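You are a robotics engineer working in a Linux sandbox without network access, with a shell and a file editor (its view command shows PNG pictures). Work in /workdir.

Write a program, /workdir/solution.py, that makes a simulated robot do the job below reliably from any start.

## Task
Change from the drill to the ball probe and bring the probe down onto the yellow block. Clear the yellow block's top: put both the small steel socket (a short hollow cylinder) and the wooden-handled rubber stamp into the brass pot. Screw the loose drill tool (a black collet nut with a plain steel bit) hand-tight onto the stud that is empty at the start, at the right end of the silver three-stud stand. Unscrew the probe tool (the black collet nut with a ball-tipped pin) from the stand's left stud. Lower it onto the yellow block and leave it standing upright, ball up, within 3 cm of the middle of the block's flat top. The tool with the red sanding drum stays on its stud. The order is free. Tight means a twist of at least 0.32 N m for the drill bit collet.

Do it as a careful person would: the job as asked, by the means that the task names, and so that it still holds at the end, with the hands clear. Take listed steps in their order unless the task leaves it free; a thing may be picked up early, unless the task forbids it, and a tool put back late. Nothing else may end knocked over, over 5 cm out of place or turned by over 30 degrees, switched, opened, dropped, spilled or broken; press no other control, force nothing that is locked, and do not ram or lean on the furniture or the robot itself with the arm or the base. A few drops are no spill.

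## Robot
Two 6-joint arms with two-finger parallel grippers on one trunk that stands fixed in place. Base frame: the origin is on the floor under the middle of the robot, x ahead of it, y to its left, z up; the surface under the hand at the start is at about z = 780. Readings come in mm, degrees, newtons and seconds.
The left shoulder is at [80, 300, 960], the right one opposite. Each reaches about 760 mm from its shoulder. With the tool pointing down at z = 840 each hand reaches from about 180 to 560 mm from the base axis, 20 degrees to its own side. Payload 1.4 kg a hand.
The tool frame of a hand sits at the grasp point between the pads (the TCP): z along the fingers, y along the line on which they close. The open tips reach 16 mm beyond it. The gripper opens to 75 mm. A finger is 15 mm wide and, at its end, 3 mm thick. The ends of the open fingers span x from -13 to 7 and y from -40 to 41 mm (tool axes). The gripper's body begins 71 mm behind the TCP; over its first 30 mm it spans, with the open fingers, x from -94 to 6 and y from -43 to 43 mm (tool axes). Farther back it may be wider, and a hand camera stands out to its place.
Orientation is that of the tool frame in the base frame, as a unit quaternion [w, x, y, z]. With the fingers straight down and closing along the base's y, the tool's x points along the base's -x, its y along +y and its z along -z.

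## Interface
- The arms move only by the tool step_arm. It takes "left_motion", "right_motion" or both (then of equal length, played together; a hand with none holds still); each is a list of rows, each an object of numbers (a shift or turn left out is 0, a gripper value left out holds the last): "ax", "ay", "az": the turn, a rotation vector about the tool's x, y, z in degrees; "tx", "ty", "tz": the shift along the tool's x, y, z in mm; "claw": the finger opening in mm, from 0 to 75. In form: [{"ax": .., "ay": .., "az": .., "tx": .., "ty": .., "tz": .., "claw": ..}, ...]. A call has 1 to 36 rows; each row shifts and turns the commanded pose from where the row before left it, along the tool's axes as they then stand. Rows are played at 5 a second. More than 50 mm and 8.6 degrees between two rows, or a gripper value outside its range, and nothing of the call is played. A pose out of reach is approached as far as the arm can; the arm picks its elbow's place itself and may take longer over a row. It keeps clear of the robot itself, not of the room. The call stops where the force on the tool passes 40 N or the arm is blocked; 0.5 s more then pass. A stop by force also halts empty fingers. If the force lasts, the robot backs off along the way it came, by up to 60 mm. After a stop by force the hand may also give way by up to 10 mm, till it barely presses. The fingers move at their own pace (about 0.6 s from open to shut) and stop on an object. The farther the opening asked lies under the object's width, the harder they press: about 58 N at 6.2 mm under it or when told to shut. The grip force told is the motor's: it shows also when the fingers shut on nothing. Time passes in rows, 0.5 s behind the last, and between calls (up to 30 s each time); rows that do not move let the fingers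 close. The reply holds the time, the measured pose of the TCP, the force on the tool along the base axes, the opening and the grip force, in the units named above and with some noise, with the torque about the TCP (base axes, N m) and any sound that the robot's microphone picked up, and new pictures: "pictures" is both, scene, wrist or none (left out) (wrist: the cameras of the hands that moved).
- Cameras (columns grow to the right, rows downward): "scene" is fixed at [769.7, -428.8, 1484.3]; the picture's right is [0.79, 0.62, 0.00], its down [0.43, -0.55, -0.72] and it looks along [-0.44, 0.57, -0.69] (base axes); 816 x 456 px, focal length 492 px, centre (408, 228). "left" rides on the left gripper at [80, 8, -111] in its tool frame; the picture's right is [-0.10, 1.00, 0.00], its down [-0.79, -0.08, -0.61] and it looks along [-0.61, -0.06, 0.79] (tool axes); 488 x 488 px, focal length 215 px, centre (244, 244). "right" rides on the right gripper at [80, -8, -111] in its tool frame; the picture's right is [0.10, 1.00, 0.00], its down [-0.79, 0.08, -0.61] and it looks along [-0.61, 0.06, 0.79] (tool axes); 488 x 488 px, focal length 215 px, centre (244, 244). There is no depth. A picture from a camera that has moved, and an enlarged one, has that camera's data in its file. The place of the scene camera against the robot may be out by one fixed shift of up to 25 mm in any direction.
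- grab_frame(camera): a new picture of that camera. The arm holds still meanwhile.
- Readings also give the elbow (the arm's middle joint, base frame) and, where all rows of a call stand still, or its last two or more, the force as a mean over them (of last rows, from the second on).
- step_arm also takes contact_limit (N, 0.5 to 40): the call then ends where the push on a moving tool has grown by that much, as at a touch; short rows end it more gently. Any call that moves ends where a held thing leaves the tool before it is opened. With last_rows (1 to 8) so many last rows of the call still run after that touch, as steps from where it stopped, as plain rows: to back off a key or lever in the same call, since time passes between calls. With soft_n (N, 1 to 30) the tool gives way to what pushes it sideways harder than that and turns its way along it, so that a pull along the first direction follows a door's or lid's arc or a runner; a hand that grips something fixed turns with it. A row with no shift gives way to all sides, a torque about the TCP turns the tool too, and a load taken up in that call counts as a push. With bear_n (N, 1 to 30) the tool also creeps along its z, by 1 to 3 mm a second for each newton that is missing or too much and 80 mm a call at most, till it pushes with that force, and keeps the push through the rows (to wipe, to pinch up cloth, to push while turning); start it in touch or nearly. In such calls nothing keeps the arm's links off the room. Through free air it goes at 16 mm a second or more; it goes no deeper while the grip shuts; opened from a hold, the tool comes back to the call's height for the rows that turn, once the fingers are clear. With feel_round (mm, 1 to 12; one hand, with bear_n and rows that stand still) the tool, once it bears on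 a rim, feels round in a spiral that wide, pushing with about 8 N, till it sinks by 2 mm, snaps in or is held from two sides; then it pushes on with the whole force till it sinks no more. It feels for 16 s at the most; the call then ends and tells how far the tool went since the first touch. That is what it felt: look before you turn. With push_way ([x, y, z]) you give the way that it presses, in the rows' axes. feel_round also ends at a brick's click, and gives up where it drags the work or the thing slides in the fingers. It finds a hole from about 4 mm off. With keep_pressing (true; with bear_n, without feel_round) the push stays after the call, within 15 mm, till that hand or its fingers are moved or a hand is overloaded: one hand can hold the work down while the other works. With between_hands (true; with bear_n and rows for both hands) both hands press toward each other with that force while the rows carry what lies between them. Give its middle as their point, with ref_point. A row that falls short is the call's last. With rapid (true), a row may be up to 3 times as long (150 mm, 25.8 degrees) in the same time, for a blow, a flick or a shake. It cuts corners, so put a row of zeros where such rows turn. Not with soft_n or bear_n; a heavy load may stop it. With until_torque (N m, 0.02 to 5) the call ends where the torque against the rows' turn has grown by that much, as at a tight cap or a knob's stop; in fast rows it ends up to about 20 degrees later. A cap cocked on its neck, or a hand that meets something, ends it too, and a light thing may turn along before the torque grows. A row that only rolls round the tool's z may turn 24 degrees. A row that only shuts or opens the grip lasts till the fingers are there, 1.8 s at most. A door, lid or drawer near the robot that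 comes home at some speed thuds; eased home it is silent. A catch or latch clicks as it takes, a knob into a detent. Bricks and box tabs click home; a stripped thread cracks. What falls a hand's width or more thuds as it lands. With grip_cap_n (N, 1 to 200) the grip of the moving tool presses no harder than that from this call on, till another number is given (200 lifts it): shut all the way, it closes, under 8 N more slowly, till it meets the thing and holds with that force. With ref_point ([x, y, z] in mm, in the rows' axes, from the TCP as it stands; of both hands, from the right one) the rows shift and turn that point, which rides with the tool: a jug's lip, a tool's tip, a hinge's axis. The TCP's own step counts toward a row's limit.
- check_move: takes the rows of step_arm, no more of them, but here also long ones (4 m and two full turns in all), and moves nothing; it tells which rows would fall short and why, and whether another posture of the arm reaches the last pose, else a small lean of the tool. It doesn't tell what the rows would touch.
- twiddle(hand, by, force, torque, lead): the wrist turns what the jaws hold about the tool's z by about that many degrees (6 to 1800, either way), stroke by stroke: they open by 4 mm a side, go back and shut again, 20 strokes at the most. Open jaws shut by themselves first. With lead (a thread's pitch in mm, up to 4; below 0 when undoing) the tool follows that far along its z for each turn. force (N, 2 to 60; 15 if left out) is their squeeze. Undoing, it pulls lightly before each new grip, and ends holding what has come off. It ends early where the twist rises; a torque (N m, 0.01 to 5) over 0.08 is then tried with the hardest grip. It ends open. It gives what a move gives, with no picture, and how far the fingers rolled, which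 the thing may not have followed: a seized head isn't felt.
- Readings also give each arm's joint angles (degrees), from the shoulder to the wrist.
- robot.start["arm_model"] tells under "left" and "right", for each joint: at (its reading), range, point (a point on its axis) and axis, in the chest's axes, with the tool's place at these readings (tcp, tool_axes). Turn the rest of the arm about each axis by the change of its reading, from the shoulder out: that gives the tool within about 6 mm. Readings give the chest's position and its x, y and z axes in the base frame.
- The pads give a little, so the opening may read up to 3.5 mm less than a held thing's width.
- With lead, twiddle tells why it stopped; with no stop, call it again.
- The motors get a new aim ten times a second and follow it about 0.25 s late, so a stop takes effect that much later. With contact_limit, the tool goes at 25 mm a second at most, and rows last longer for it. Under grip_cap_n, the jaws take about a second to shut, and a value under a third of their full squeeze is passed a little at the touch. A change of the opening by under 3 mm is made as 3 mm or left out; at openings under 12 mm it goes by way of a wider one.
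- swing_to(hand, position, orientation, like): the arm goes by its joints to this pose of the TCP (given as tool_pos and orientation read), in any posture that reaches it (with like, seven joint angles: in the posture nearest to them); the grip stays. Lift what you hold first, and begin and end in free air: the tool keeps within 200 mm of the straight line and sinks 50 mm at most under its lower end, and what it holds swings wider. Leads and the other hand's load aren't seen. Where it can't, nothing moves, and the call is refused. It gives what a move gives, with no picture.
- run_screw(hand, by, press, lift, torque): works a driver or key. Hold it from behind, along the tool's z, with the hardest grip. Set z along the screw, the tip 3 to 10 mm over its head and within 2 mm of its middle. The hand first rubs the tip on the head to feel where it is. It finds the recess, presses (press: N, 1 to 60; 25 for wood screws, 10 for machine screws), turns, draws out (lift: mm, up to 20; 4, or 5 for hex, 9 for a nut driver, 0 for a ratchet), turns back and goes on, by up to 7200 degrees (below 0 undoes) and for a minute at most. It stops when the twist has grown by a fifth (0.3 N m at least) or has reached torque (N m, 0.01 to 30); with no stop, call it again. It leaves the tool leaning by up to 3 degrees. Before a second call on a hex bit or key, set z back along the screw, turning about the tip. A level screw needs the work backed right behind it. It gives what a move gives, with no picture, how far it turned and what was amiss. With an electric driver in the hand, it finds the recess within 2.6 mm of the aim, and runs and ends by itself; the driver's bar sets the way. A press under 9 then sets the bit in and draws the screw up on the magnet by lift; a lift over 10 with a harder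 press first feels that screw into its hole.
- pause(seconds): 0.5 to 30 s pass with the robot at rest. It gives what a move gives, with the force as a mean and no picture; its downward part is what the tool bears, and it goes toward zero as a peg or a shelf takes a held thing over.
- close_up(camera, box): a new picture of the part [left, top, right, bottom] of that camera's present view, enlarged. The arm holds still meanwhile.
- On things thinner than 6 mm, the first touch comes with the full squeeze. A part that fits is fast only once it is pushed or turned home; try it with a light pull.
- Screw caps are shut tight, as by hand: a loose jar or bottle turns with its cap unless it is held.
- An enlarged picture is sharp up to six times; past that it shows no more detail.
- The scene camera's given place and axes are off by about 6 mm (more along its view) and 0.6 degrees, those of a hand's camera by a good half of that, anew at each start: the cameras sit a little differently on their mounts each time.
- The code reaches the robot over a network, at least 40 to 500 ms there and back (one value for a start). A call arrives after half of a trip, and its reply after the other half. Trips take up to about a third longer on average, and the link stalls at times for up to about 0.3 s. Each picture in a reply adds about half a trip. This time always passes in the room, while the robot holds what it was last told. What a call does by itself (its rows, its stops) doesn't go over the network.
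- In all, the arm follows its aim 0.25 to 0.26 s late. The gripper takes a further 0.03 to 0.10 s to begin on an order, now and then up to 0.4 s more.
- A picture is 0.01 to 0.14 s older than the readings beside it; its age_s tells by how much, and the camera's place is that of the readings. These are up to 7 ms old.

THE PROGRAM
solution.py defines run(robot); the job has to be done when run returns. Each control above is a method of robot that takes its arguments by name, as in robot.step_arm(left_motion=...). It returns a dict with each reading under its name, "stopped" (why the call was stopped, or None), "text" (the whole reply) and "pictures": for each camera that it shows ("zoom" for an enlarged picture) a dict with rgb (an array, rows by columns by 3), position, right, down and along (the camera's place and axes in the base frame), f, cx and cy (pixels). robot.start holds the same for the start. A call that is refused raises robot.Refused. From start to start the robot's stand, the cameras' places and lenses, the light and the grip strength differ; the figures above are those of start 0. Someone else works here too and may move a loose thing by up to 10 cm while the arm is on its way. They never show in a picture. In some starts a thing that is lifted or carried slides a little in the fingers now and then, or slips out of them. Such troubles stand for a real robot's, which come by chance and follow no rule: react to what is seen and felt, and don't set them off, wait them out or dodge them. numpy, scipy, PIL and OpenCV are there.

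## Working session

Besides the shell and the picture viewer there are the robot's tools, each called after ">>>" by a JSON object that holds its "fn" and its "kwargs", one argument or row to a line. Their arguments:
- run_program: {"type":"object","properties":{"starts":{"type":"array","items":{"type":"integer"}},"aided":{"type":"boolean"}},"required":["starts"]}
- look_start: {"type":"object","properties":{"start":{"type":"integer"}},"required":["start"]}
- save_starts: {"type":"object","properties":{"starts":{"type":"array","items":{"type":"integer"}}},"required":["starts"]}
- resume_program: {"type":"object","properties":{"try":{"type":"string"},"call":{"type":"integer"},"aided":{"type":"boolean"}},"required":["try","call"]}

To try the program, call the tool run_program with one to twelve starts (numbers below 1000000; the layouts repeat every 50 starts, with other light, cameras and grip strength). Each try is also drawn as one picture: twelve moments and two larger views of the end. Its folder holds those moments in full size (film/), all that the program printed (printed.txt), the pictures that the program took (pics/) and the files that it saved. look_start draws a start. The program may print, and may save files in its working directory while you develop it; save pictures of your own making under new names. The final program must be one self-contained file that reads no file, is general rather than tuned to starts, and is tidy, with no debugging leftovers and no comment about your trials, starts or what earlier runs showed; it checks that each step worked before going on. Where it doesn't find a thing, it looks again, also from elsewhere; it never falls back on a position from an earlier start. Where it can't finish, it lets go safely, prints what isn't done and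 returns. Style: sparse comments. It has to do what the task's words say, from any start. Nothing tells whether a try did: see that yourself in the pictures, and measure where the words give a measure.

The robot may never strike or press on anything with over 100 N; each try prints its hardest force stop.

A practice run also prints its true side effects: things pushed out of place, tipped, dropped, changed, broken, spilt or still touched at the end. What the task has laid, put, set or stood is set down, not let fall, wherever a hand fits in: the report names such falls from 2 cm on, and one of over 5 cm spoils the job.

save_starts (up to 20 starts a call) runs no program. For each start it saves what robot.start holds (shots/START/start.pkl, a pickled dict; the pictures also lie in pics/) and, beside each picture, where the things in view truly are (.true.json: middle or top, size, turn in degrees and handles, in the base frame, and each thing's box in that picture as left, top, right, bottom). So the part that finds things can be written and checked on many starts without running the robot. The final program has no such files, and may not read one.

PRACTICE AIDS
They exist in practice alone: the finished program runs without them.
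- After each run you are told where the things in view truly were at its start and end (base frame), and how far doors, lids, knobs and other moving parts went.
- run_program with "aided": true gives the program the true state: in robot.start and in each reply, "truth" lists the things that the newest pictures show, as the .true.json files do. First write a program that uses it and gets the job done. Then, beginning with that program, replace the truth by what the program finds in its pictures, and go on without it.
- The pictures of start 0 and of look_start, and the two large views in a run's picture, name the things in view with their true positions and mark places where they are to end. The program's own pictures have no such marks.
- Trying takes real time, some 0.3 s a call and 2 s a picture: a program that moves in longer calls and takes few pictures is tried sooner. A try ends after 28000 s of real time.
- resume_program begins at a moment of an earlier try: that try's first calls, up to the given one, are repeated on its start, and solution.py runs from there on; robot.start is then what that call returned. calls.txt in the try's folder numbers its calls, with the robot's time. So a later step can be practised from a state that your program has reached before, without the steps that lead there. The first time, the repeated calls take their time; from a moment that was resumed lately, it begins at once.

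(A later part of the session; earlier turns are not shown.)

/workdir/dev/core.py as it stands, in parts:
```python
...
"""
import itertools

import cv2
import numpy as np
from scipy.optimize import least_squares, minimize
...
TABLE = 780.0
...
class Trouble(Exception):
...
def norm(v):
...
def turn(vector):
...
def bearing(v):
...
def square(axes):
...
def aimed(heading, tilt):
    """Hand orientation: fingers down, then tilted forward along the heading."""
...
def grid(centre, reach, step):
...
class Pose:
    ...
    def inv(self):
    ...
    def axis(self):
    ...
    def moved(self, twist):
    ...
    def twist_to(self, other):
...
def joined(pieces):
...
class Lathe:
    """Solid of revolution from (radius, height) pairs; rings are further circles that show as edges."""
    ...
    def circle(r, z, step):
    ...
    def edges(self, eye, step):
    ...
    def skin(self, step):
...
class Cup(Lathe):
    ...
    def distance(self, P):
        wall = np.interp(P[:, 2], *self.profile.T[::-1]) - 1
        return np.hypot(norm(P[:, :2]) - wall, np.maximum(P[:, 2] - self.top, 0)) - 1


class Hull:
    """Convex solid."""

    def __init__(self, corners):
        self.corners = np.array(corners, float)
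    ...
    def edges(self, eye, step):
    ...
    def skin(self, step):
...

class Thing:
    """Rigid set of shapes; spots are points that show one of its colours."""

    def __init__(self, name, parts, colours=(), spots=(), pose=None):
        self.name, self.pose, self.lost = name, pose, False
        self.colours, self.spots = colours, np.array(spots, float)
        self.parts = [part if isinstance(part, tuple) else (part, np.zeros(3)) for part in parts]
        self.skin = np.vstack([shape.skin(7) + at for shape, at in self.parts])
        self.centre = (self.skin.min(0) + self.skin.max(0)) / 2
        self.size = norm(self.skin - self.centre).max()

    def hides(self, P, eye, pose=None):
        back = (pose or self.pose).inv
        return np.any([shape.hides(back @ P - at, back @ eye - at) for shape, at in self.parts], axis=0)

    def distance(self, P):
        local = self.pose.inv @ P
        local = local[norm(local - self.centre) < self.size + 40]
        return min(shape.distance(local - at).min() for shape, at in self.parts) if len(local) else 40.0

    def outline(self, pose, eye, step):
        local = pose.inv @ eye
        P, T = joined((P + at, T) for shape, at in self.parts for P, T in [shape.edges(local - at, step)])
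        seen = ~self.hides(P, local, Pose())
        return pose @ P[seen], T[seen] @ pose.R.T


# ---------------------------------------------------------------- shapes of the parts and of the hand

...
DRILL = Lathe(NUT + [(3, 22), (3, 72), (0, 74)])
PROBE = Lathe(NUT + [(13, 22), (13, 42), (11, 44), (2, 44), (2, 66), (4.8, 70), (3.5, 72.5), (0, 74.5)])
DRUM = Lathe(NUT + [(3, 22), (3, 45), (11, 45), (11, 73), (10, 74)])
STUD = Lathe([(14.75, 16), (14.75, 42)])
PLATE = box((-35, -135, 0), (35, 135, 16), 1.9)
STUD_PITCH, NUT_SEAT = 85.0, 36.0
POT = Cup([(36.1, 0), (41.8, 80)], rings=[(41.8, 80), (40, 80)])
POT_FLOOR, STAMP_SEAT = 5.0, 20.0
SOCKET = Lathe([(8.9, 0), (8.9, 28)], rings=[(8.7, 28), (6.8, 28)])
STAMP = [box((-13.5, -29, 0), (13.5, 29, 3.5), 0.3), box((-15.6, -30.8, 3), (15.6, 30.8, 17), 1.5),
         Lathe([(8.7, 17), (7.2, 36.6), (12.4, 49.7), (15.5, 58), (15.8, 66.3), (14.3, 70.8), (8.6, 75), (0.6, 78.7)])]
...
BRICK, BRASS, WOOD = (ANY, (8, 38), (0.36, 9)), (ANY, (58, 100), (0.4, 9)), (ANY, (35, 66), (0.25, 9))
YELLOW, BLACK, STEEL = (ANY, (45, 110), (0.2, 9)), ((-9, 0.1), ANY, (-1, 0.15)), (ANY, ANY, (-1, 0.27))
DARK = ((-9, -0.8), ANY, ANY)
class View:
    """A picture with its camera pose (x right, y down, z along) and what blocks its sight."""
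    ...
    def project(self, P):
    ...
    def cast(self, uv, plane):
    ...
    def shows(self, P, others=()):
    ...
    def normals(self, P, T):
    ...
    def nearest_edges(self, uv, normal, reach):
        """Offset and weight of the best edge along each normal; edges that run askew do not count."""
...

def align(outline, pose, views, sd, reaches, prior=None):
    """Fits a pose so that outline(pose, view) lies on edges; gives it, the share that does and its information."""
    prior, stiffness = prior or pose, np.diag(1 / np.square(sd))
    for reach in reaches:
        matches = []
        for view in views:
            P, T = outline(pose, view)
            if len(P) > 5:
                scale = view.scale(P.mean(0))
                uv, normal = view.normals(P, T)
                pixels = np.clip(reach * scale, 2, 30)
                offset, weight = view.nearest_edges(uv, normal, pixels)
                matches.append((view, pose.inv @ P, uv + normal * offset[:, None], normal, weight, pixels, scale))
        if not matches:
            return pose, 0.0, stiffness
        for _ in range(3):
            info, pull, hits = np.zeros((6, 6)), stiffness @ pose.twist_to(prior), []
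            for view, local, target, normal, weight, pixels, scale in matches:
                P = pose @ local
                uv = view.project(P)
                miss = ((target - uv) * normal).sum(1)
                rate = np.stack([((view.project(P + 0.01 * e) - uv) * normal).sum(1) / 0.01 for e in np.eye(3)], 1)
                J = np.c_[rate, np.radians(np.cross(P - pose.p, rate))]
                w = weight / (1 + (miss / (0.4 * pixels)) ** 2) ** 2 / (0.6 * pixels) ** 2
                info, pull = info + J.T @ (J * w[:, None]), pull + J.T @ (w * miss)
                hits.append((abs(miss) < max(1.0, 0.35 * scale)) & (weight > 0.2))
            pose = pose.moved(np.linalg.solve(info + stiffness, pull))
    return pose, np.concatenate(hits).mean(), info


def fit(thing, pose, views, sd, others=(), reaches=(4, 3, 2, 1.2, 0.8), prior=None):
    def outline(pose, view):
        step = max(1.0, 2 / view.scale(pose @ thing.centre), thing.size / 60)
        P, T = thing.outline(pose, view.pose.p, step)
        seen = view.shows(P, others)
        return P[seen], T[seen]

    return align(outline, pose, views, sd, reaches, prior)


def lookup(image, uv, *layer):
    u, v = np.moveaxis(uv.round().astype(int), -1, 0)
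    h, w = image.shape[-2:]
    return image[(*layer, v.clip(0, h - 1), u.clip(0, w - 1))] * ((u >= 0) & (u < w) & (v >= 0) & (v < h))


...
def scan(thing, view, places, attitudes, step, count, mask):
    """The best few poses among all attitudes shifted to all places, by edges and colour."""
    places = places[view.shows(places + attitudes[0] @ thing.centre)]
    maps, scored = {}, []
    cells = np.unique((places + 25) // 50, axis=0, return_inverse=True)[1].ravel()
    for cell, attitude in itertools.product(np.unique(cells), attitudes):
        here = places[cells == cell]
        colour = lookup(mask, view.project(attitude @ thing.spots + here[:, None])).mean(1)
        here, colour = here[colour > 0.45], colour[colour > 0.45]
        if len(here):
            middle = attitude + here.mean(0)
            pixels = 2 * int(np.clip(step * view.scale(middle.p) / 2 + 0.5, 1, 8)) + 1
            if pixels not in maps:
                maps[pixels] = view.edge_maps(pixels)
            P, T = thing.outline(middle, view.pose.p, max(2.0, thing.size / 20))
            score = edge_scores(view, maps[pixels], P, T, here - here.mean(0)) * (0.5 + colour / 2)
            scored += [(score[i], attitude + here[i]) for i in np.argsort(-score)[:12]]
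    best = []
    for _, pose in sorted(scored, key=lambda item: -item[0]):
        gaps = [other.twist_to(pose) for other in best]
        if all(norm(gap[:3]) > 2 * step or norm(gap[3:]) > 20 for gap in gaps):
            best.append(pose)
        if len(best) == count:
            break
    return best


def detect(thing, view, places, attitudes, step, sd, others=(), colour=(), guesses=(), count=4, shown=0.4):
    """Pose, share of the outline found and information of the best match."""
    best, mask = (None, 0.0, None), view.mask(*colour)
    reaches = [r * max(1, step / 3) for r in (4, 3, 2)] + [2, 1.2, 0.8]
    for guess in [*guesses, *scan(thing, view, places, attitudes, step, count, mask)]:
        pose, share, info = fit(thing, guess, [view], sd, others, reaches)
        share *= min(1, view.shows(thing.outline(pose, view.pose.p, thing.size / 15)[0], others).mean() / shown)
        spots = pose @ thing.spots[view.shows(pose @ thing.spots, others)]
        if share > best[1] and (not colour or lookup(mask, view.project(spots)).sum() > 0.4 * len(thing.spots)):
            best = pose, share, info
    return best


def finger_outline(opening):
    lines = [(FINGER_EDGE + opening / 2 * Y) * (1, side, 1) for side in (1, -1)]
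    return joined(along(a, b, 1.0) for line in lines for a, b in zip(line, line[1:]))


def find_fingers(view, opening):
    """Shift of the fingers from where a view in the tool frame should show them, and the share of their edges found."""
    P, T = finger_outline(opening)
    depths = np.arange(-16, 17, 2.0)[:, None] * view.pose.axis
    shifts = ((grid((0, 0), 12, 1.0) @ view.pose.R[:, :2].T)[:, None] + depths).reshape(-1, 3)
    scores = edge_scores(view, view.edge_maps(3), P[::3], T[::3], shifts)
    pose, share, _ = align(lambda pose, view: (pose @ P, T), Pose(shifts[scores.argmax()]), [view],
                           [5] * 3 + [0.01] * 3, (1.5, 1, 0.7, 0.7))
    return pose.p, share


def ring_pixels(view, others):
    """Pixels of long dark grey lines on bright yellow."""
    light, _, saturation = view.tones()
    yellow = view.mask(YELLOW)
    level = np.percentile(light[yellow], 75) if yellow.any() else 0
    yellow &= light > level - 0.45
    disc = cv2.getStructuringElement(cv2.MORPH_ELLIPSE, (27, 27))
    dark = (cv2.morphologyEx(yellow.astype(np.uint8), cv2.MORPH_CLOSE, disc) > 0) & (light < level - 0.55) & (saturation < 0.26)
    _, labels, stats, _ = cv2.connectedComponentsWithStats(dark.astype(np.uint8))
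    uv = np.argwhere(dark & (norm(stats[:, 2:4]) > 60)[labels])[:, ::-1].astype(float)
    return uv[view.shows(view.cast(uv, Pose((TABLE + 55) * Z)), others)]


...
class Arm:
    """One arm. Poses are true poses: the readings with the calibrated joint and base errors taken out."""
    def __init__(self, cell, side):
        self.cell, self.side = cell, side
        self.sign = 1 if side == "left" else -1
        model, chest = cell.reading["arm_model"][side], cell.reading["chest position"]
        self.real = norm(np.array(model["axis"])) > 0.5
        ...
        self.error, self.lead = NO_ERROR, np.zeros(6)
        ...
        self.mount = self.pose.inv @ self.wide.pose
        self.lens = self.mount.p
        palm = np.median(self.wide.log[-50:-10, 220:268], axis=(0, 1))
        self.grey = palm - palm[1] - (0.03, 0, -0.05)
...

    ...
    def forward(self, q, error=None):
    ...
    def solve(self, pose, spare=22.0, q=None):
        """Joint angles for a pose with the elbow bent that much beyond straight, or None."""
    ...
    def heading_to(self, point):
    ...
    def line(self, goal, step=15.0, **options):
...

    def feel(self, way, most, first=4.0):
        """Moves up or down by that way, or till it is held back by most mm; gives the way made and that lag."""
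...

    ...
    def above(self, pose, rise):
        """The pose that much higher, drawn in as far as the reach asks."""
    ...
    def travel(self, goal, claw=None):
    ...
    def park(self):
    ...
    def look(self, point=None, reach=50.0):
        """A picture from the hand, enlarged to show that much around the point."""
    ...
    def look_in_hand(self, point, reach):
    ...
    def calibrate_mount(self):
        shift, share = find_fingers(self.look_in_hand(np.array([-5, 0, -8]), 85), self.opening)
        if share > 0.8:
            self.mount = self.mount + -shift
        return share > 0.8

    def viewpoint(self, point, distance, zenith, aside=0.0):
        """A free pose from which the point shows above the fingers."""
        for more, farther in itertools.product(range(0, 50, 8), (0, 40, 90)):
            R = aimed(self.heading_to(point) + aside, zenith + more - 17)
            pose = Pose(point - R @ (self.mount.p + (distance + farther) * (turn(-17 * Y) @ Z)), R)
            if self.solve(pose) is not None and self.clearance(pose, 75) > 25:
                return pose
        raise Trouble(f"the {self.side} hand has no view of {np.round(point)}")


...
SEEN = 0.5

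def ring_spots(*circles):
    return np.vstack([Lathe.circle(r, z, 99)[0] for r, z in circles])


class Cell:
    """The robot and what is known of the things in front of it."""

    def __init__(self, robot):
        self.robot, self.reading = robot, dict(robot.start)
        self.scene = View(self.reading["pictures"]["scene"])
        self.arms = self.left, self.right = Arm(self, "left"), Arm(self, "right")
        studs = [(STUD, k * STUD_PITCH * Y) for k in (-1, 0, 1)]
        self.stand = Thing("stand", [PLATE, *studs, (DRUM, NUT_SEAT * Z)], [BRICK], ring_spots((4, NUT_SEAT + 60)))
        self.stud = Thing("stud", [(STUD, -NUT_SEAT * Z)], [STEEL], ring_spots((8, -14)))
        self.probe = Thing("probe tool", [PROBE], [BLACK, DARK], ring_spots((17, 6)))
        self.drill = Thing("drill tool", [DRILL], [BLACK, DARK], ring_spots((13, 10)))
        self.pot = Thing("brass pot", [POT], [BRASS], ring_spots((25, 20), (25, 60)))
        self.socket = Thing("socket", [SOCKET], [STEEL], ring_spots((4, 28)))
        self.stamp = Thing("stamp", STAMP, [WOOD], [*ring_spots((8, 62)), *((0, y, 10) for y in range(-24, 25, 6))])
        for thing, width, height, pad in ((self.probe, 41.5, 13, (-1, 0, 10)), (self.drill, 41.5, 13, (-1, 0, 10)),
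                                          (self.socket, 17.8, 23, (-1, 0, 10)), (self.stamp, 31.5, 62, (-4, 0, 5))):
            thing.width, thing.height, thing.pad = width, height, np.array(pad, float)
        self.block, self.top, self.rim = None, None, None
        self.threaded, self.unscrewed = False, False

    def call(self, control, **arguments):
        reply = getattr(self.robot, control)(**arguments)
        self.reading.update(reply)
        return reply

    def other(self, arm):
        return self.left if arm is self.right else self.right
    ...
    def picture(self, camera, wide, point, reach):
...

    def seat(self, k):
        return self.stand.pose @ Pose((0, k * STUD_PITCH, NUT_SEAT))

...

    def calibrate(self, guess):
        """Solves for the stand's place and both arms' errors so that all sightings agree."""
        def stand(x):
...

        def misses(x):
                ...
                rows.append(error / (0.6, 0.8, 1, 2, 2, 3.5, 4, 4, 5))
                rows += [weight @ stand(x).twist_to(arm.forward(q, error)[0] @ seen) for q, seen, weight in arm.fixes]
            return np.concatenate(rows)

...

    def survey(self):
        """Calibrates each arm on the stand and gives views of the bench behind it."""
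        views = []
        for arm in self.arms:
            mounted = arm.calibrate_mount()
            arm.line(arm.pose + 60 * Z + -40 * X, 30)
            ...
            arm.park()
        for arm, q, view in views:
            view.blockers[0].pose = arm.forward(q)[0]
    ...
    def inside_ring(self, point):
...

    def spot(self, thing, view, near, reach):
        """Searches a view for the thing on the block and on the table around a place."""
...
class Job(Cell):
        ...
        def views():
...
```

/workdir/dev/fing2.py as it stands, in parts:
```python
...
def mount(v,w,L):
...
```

```bash
cd /workdir/runs; python3 - <<'E'
import re,glob,numpy as np,collections
D=collections.defaultdict(list)
for f in sorted(glob.glob('019_*/log.txt')+glob.glob('020_*/log.txt')):
    ctx='';prev=''
    for l in open(f):
        if l.startswith('X> '):
            c=l.split()[1]
            if c not in('socket_release','stamp_release','offset_on_stud','tighten'): ctx=c
        m=re.match(r'\s+detect\[(\d+)\] (\w+).*share ([\d.]+)',l)
        if m and (ctx not in('take_stock','search') or m.group(2) in('stand','brass')): D[m.group(2),ctx].append((float(m.group(3)),f[9:-8]+'#'+m.group(1)))
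for k,v in sorted(D.items()):
    v.sort(); print(k,len(v),'med',v[len(v)//2][0],' '.join(f'{a}:{b}' for a,b in v[:6]))
E
```

```text
('brass', 'pick') 60 med 0.86 0.58:1#38 0.58:13#45 0.58:16#38 0.59:8#38 0.61:6#38 0.63:2#46
('brass', 'release') 31 med 0.86 0.67:13#47 0.72:6#40 0.73:4#47 0.77:16#40 0.77:16#52 0.77:19#45
('brass', 'search') 2 med 0.81 0.73:6#50 0.81:6#51
('brass', 'take_stock') 34 med 0.56 0.0:12#16 0.0:18#16 0.0:8#16 0.11:4#16 0.12:0#16 0.12:2#16
('drill', 'pick') 34 med 0.84 0.79:13#21 0.8:5#21 0.8:8#21 0.81:19#21 0.82:0#21 0.82:13#22
('drill', 'start_thread') 17 med 0.9 0.71:0#28 0.72:5#28 0.74:13#28 0.85:1#28 0.85:19#28 0.86:16#28
('probe', 'grip_on_stud') 34 med 0.8 0.61:5#49 0.64:5#48 0.66:8#54 0.68:8#55 0.69:17#43 0.69:17#44
('probe', 'release') 17 med 0.85 0.79:1#58 0.79:2#53 0.8:17#48 0.82:19#50 0.83:13#52 0.85:0#52
('probe', 'set_down') 1 med 0.78 0.78:6#58
('probe', 'unscrew') 3 med 0.8 0.79:6#56 0.8:17#46 0.89:3#69
('socket', 'pick') 67 med 0.83 0.22:19#29 0.26:10#34 0.37:12#54 0.7:1#30 0.71:8#35 0.73:17#29
('socket', 'release') 15 med 0.87 0.36:12#44 0.75:1#33 0.78:16#33 0.78:6#33 0.81:8#33 0.86:3#33
('socket', 'set_down') 2 med 0.91 0.83:12#43 0.91:15#33
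('stamp', 'pick') 47 med 0.78 0.69:17#36 0.72:13#41 0.72:14#42 0.72:4#41 0.73:10#44 0.74:16#47
('stamp', 'release') 6 med 0.8 0.75:6#45 0.77:1#46 0.77:8#46 0.8:16#45 0.83:3#58 0.85:18#45
('stamp', 'set_down') 1 med 0.82 0.82:1#45
('stand', 'search') 2 med 0.84 0.81:3#45 0.84:12#51
('stand', 'take_stock') 117 med 0.78 0.55:11#13 0.56:11#10 0.57:11#7 0.59:11#4 0.59:13#4 0.6:1#1
('stud', 'start_thread') 17 med 0.9 0.84:18#25 0.86:5#25 0.87:10#25 0.88:19#25 0.88:4#25 0.89:0#25
```

```bash
cd /workdir/dev; R=../runs; python3 mont.py 3 480 $R/020_start13/fit045* $R/020_start16/fit038* $R/020_start8/fit038* $R/019_start5/fit049* $R/020_start8/fit054* $R/020_start13/fit004*
```

```text
(no output)
```

View /workdir/pics/v.jpg

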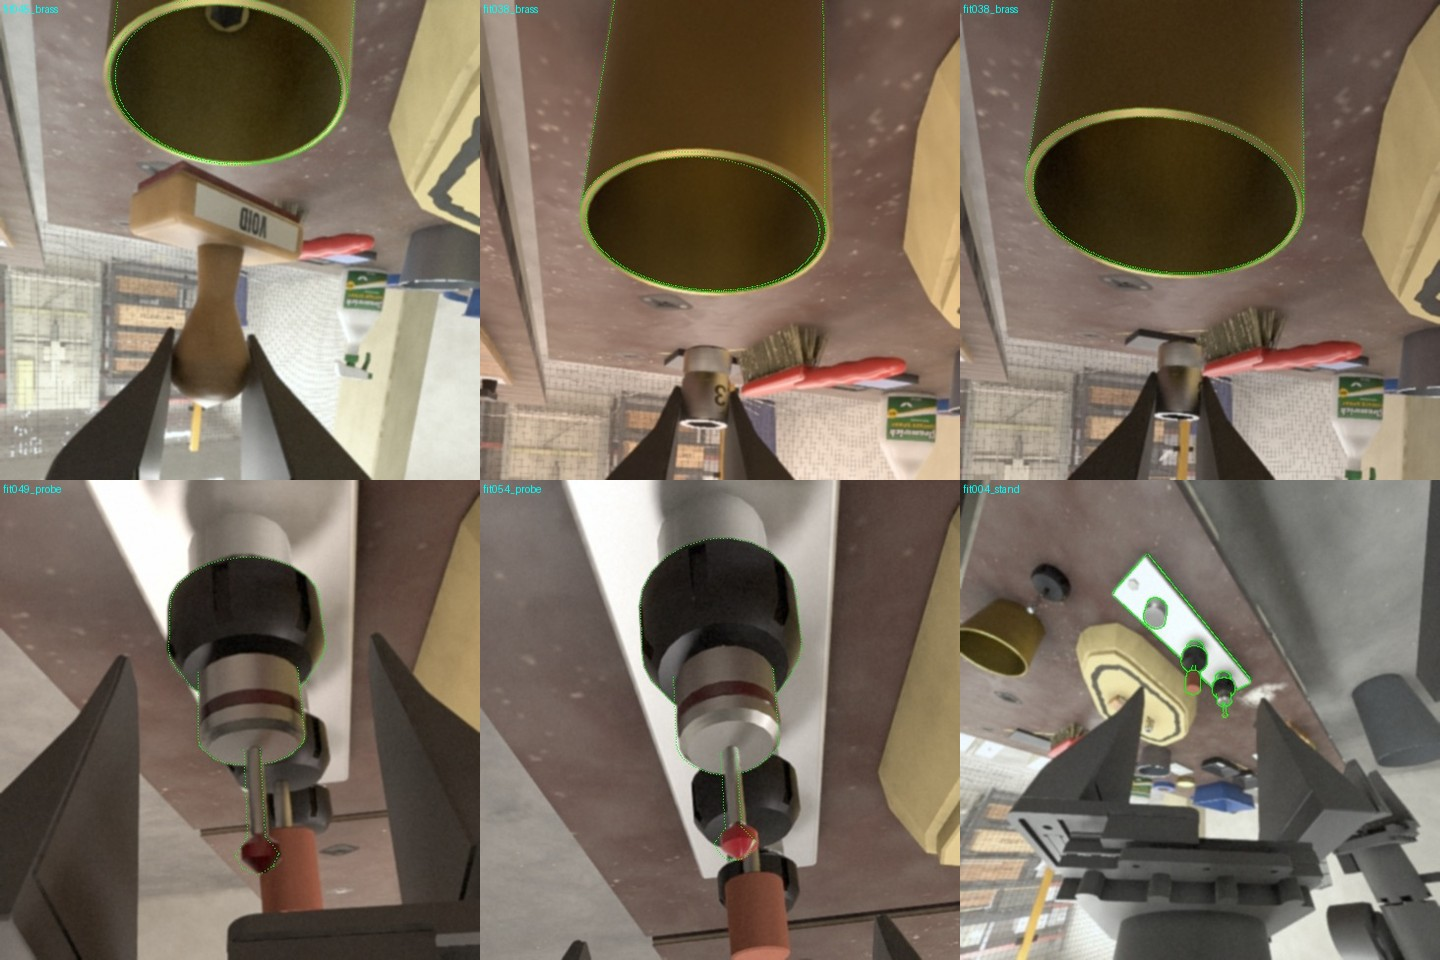

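```bash
cd /workdir; cp dev/core.py dev/core_020.py; cp -r src src_020; python3 - <<'E'
import re
def sub(path,a,b,n=1):
    s=open(path).read(); assert s.count(a)>=1,(path,a); assert n!=1 or s.count(a)==1,(path,a,s.count(a)); open(path,'w').write(s.replace(a,b))
A,B,C,D,J='src/a_geom.py','src/b_vision.py','src/c_arm.py','src/d_cell.py','src/e_job.py'
sub(A,"import itertools\n","import itertools\nfrom contextlib import suppress\nfrom typing import NamedTuple\n")
sub(A,'''        return np.hypot(norm(P[:, :2]) - wall, np.maximum(P[:, 2] - self.top, 0)) - 1
''','''        return np.hypot(norm(P[:, :2]) - wall, np.maximum(P[:, 2] - self.top, 0)) - 1

    def hides(self, P, eye):
        inside = (norm(P[:, :2]) < np.interp(P[:, 2], *self.profile.T[::-1]) - 1) & (P[:, 2] < self.top)
        crossing = P + (eye - P) * ((self.top - P[:, 2]) / (eye[2] - P[:, 2]))[:, None]
        return np.where(inside, norm(crossing[:, :2]) > self.radius - 3, super().hides(P, eye))
''')
s=open(A).read(); i=s.index('class Thing:'); j=s.index('# ---------------------------------------------------------------- shapes')
s=s[:i]+'''class Stance(NamedTuple):
    """A way to rest: points that show the thing's colour, the height for the pads, and its own frame over its footprint.

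    widths gives the width between the pads for each hand heading that suits, or for any heading (None).
    """
    spots: np.ndarray = np.zeros((0, 3))
    height: float = 0.0
    widths: dict = {None: 0.0}
    yaws: tuple = (0,)
    body: Pose = Pose()


class Thing:
    """Rigid set of shapes. Its pose is that of its footprint; its first stance is the upright one."""

    def __init__(self, name, parts, colours=(), stances=(Stance(),), pad=(-1, 0, 10), pose=None):
        self.name, self.pose, self.lost = name, pose, False
        self.colours, self.stances, self.pad = colours, stances, np.array(pad, float)
        self.parts = [part if isinstance(part, tuple) else (part, np.zeros(3)) for part in parts]
        self.points = np.vstack([shape.skin(7) + at for shape, at in self.parts])
        self.rest(stances[0])

    def rest(self, stance):
        self.stance, self.skin, self.width = stance, stance.body @ self.points, min(stance.widths.values())
        self.centre = (self.skin.min(0) + self.skin.max(0)) / 2
        self.size = norm(self.skin - self.centre).max()

    @property
    def standing(self):
        return self.stance is self.stances[0]

    @property
    def headroom(self):
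        """How far the hand has to rise from its grasp to be clear above the thing."""
        return self.skin[:, 2].max() - self.stance.height + 30

    def hides(self, P, eye, pose=None):
        back = ((pose or self.pose) @ self.stance.body).inv
        return np.any([shape.hides(back @ P - at, back @ eye - at) for shape, at in self.parts], axis=0)

    def distance(self, P):
        local = (self.pose @ self.stance.body).inv @ P[norm(P - self.pose @ self.centre) < self.size + 40]
        return min(shape.distance(local - at).min() for shape, at in self.parts) if len(local) else 40.0

    def outline(self, pose, eye, step):
        body = pose @ self.stance.body
        P, T = joined((P + at, T) for shape, at in self.parts for P, T in [shape.edges(body.inv @ eye - at, step)])
        seen = ~self.hides(body @ P, eye, pose)
        return body @ P[seen], T[seen] @ body.R.T


'''+s[j:]
open(A,'w').write(s)

sub(B,'def align(outline, pose, views, sd, reaches, prior=None):','def align(outline, pose, views, sd, reaches, slack=0.35):')
sub(B,'prior, stiffness = prior or pose, np.diag','prior, stiffness = pose, np.diag')
sub(B,'max(1.0, 0.35 * scale))','max(1.0, slack * scale))')
sub(B,'reaches=(4, 3, 2, 1.2, 0.8), prior=None):','reaches=(4, 3, 2, 1.2, 0.8)):')
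sub(B,'return align(outline, pose, views, sd, reaches, prior)','return align(outline, pose, views, sd, reaches, max(0.35, thing.size / 90))')
sub(B,'attitude @ thing.spots + here','attitude @ thing.stance.spots + here')
s=open(B).read(); i=s.index('def detect('); j=s.index('def finger_outline')
s=s[:i]+'''def detect(thing, view, places, attitudes, step, sd, others=(), colour=(), guesses=(), count=4, shown=0.4):
    """Matches as (share of the outline found, pose, information), the best first."""
    matches, mask = [], view.mask(*colour)
    reaches = [r * max(1, step / 3) for r in (4, 3, 2)] + [2, 1.2, 0.8]
    for guess in [*guesses, *scan(thing, view, places, attitudes, step, count, mask)]:
        pose, share, info = fit(thing, guess, view, sd, others, reaches)
        share *= min(1, view.shows(thing.outline(pose, view.pose.p, thing.size / 15)[0], others).mean() / shown)
        spots = pose @ thing.stance.spots
        if not colour or lookup(mask, view.project(spots[view.shows(spots, others)])).sum() > 0.4 * len(spots):
            matches.append((share, pose, info))
    return sorted(matches, key=lambda match: -match[0]) or [(0.0, None, None)]


'''+s[j:]
i=s.index('def align('); j=s.index('def lookup')
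s=s[:i]+'''def align(outline, pose, view, sd, reaches, slack=0.35):
    """Fits a pose so that outline(pose) lies on edges; gives it, the share that does and its information."""
    prior, stiffness = pose, np.diag(1 / np.square(sd))
    for reach in reaches:
        P, T = outline(pose)
        if len(P) <= 5:
            return pose, 0.0, stiffness
        scale, local = view.scale(P.mean(0)), pose.inv @ P
        uv, normal = view.normals(P, T)
        pixels = np.clip(reach * scale, 2, 30)
        offset, weight = view.nearest_edges(uv, normal, pixels)
        target = uv + normal * offset[:, None]
        for _ in range(3):
            P = pose @ local
            uv = view.project(P)
            miss = ((target - uv) * normal).sum(1)
            rate = np.stack([((view.project(P + 0.01 * e) - uv) * normal).sum(1) / 0.01 for e in np.eye(3)], 1)
            J = np.c_[rate, np.radians(np.cross(P - pose.p, rate))]
            w = weight / (1 + (miss / (0.4 * pixels)) ** 2) ** 2 / (0.6 * pixels) ** 2
            info = J.T @ (J * w[:, None])
            pose = pose.moved(np.linalg.solve(info + stiffness, stiffness @ pose.twist_to(prior) + J.T @ (w * miss)))
    return pose, ((abs(miss) < max(1.0, slack * scale)) & (weight > 0.2)).mean(), info


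def fit(thing, pose, view, sd, others=(), reaches=(4, 3, 2, 1.2, 0.8)):
    def outline(pose):
        step = max(1.0, 2 / view.scale(pose @ thing.centre), thing.size / 60)
        P, T = thing.outline(pose, view.pose.p, step)
        seen = view.shows(P, others)
        return P[seen], T[seen]

    return align(outline, pose, view, sd, reaches, max(0.35, thing.size / 90))


'''+s[j:]
open(B,'w').write(s)
sub(B,'''align(lambda pose, view: (pose @ P, T), Pose(shifts[scores.argmax()]), [view],
                           [5] * 3 + [0.01] * 3, (1.5, 1, 0.7, 0.7))''','''align(lambda pose: (pose @ P, T), Pose(shifts[scores.argmax()]), view, [5] * 3 + [0.01] * 3, (1.5, 1, 0.7, 0.7))''')
sub(B,'''    level = np.percentile(light[yellow], 75) if yellow.any() else 0
    yellow &= light > level - 0.45
''','''    if not yellow.any():
        return np.zeros((0, 2))
    level = np.percentile(light[yellow], 75)
    yellow &= light > level - 0.45
''')
sub(B,'''    dark = (cv2.morphologyEx(yellow.astype(np.uint8), cv2.MORPH_CLOSE, disc) > 0) & (light < level - 0.55) & (saturation < 0.26)
''','''    dark = cv2.morphologyEx(yellow.astype(np.uint8), cv2.MORPH_CLOSE, disc) > 0
    dark &= (light < level - 0.3) & (saturation < 0.8 * np.median(saturation[yellow]))
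''')

# arm
sub(C,'''        self.lens = self.mount.p
''','''        self.lens, self.clarity = self.mount.p, 0.55
''')
sub(C,'''        shift, share = find_fingers(self.look_in_hand(np.array([-5, 0, -8]), 85), self.opening)
        if share > 0.8:
            self.mount = self.mount + -shift
        return share > 0.8
''','''        """Corrects the camera's place by where it shows the fingers, till they have shown clearly."""
        if self.clarity < 0.85:
            shift, share = find_fingers(self.look_in_hand(np.array([-5, 0, -8]), 85), self.opening)
            if share > self.clarity:
                self.mount, self.clarity = self.mount + -shift, share
''')
sub(C,'''    def viewpoint(self, point, distance, zenith, aside=0.0):
        """A free pose from which the point shows above the fingers."""
        for more, farther in itertools.product(range(0, 50, 8), (0, 40, 90)):
            R = aimed(self.heading_to(point) + aside, zenith + more - 17)
            pose = Pose(point - R @ (self.mount.p + (distance + farther) * (turn(-17 * Y) @ Z)), R)
''','''    def viewpoint(self, point, distance, zenith, aside=0.0):
        """A free pose from which the point shows above the fingers, as near to that zenith angle as can be."""
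        ahead = min(17, zenith)
        for more, farther in itertools.product(range(0, 64, 4), (0, 40, 90)):
            R = aimed(self.heading_to(point) + aside, zenith + more - ahead)
            pose = Pose(point - R @ (self.mount.p + (distance + farther) * (turn(-ahead * Y) @ Z)), R)
''')
sub(C,'''    def feel(self''','''    def sink(self, goal):
        """Goes down to a pose without sideways corrections at the end, which would upset the height."""
        self.line(goal + 4 * Z, 5)
        if norm((self.pose.p - goal.p)[:2]) > 2.5:
            self.line(goal + 3 * Z)
        for k in range(4):
            if (left := self.pose.p[2] - goal.p[2]) > 1:
                self.line(self.pose + -min(left, 5) * Z, lead=not k)

    def feel(self''')
E
python3 - <<'E'
s=open('/workdir/src/d_cell.py').read()
i=s.index('def ring_spots'); j=s.index('    def call(')
s=s[:i]+'''def ring_spots(*circles):
    return np.vstack([Lathe.circle(r, z, 99)[0] for r, z in circles])


def lying(radius, at, widths, step):
    """Stance of a round thing on its side, with the pads at that height of its axis."""
    spots = np.array([(x, y, 1.5 * radius) for x in (-6, -2, 2, 6) for y in (-2, 2)], float)
    return Stance(spots, max(radius, 10.5), widths, range(0, 360, step), Pose((-at, 0, radius), turn(90 * Y)))


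class Cell:
    """The robot and what is known of the things in front of it."""

    def __init__(self, robot):
        self.robot, self.reading = robot, dict(robot.start)
        self.scene, self.scene_shift = View(self.reading["pictures"]["scene"]), np.zeros(3)
        self.arms = self.left, self.right = Arm(self, "left"), Arm(self, "right")
        studs = [(STUD, k * STUD_PITCH * Y) for k in (-1, 0, 1)]
        self.stand = Thing("stand", [PLATE, *studs, (DRUM, NUT_SEAT * Z)], [BRICK], [Stance(ring_spots((4, NUT_SEAT + 60)))])
        self.stud = Thing("stud", [(STUD, -NUT_SEAT * Z)], [STEEL], [Stance(ring_spots((8, -14)))])
        self.probe = Thing("probe tool", [PROBE], [BLACK, DARK], [Stance(ring_spots((17, 6)), 13, {None: 41.5})])
        self.drill = Thing("drill tool", [DRILL], [BLACK, DARK], [Stance(ring_spots((13, 10)), 13, {None: 41.5})])
        self.pot = Thing("brass pot", [POT], [BRASS], [Stance(ring_spots((25, 20), (25, 60)))])
        self.socket = Thing("socket", [SOCKET], [STEEL], [Stance(ring_spots((4, 28)), 17, {None: 17.8}),
                                                          lying(8.9, 14, {0: 17.8, 90: 28, 180: 17.8, 270: 28}, 20)])
        wood = np.vstack([ring_spots((8, 62)), [(0, y, 10) for y in range(-24, 25, 6)]])
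        self.stamp = Thing("stamp", STAMP, [WOOD], [Stance(wood, 62, {None: 31.5}, range(0, 180, 12))], pad=(-7, 0, 2))
        self.block, self.top, self.rim = None, None, None
        self.threaded, self.unscrewed, self.surveys = False, False, 0

'''+s[j:]
i=s.index('    def seat('); j=s.index('    def calibrate(')
s=s[:i]+'''    def look(self, point, reach):
        """A picture from the scene camera."""
        view = View(self.picture("scene", self.scene, point - self.scene_shift, reach))
        view.pose = view.pose + self.scene_shift
        return view

    def seat(self, k):
        return self.stand.pose @ Pose((0, k * STUD_PITCH, NUT_SEAT))

    def find_stand(self, view):
        """The stand's pose in a view, with the probe tool still on it, and the information of that fit; or None."""
        if self.stand.pose:
            cells, yaws = grid(self.stand.pose.p, 60, 5), bearing(self.stand.pose.R[:, 0]) + np.arange(-9, 10, 3)
        else:
            cells, yaws = grid(view.cast(view.c - (0, 100), Pose(TABLE * Z)), 350, 5), range(-32, 33, 4)
        full = Thing("stand", [*self.stand.parts, (PROBE, STUD_PITCH * Y + NUT_SEAT * Z)], stances=self.stand.stances)
        places = np.array([(*xy, TABLE + dz) for xy in cells for dz in (-14, 0, 14)])
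        attitudes = [Pose(R=turn(Z * yaw)) for yaw in yaws]
        share, pose, info = detect(full, view, places, attitudes, 7, [30] * 3 + [6] * 3, colour=self.stand.colours)[0]
        return (pose, info) if share > SEEN else None

    def sight_stand(self, arm, goal, point=None):
        """Takes a picture and, if it shows the stand, recalibrates on it."""
        arm.travel(goal)
        arm.calibrate_mount()
        view = arm.look(point, 190)
        if not (found := self.find_stand(view)):
            return False
        pose, info = found
        spread = np.linalg.inv(info / 10 + 1e-6 * np.eye(6)) + np.diag([1.5] * 3 + [0.25] * 3) ** 2
        arm.fixes.append((arm.joints, view.pose.inv @ pose, np.linalg.cholesky(np.linalg.inv(spread)).T))
        self.calibrate(self.stand.pose or pose)
        return True

'''+s[j:]
s=s.replace("arm.forward(q, error)[0] @ seen) for q, seen, weight in arm.fixes]","arm.forward(q, error)[0] @ arm.mount @ seen)\n                         for q, seen, weight in arm.fixes]")
i=s.index('        views = []\n        for arm in self.arms:\n            mounted'); j=s.index('        for arm, q, view in views:')
s=s[:i]+'''        views, aside = [], (0, -14, 14)[self.surveys % 3]
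        self.surveys += 1
        for arm in self.arms:
            arm.calibrate_mount()
            if arm.pose.p[2] < TABLE + 150:
                arm.line(arm.above(arm.pose + -40 * X, 60), 30)
            points = [np.array([x, y, TABLE]) for x, y in ((500, 0), (450, 150), (450, -150), (620, 0))]
            if self.stand.pose:
                points.insert(0, self.stand.pose.p + 30 * Z)
            if not any(self.sight_stand(arm, arm.viewpoint(point, 360, 32, aside)) for point in points):
                raise Trouble("the stand was not found")
            point = self.stand.pose.p + 30 * Z
            self.sight_stand(arm, arm.viewpoint(point, 270, 42, aside - 10 * arm.sign), point)
            point = self.stand.pose @ (130, 0, 20)
            self.sight_stand(arm, arm.viewpoint(point, 350, 48 - abs(aside) / 2, aside))
            views.append((arm, arm.joints, arm.look(point + 40 * X, 230)))
            arm.park()
        if found := self.find_stand(self.look(self.stand.pose.p, 250)):
            self.scene_shift = self.scene_shift + self.stand.pose.p - found[0].p
'''+s[j:]
i=s.index('    def spot(')
s=s[:i]+'''    def in_pot(self, pose):
        return bool(self.pot.pose) and norm((pose.p - self.pot.pose.p)[:2]) < POT.radius - 5

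    def on_stand(self, pose):
        return any(norm(pose.p - self.seat(k).p) < 12 for k in (-1, 1))

    def grounds(self, thing, near, reach, step):
        """The surfaces on which a thing may rest, each with its places around a point."""
        def places(plane):
            return plane @ np.pad(grid(plane.inv @ near, reach, step), ((0, 0), (0, 1)))

        def over_block(P):
            return np.array([self.inside_ring(p) for p in P])

        table = Pose(TABLE * Z)
        yield table, (P := places(table))[over_block(P) < -35]
        if thing is not self.pot:
            yield self.top, (P := places(self.top))[over_block(P) > -15]
        if self.pot.pose and thing in (self.socket, self.stamp):
            floor = self.pot.pose + (POT_FLOOR if thing is self.socket else STAMP_SEAT) * Z
            yield floor, (P := places(floor))[norm(P - floor.p) < 29]

    def spot(self, thing, view, near, reach, stances):
        """Where a view may show the thing, as (share, pose, stance), the best first."""
        matches, before = [], thing.stance
        for stance in stances:
            thing.rest(stance)
            step = float(np.clip(reach / 25, 1.5, thing.size / 7))
            for plane, places in self.grounds(thing, near, reach, step):
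                others = self.others(thing) + [self.block] * (plane is not self.top)
                attitudes = [Pose(R=plane.R @ turn(Z * yaw)) for yaw in stance.yaws]
                sd = [15, 15, 1, 1, 1, 15 if len(attitudes) > 1 else 0.01]
                if len(places):
                    found = detect(thing, view, places, attitudes, step, sd, others, thing.colours, count=6, shown=0.7)
                    matches += [(share, pose, stance) for share, pose, _ in found if share > 0.3 and (
                        self.in_pot(pose) or all(other.distance(pose @ thing.skin) > -4 for other in self.others(thing)))]
        thing.rest(before)
        return sorted(matches, key=lambda match: -match[0])

    def refind(self, thing, view, pose, reach, depth=2.5):
        """The share of the thing's outline that a view shows within reach of a pose, and its pose there."""
        step = max(1.5, reach / 12)
        places = np.array([(*xy, dz) for xy in grid((0, 0), reach, step) for dz in (-1.6 * depth, 0, 1.6 * depth)])
        turns = len(thing.stance.yaws) > 1
        attitudes = [pose @ Pose(R=turn(Z * yaw)) for yaw in (range(-36, 37, 12) if turns else [0])]
        tilt = 0.01 if self.on_stand(pose) else 1
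        sd = [8, 8, depth, tilt, tilt, 15 if turns else 0.01]
        others = [other for other in self.others(thing) if other is not self.stand or not self.on_stand(pose)]
        return detect(thing, view, places, attitudes, step, sd, others, guesses=[pose], count=5)[0][:2]
'''
open('/workdir/src/d_cell.py','w').write(s)
E
```

```text
(no output)
```

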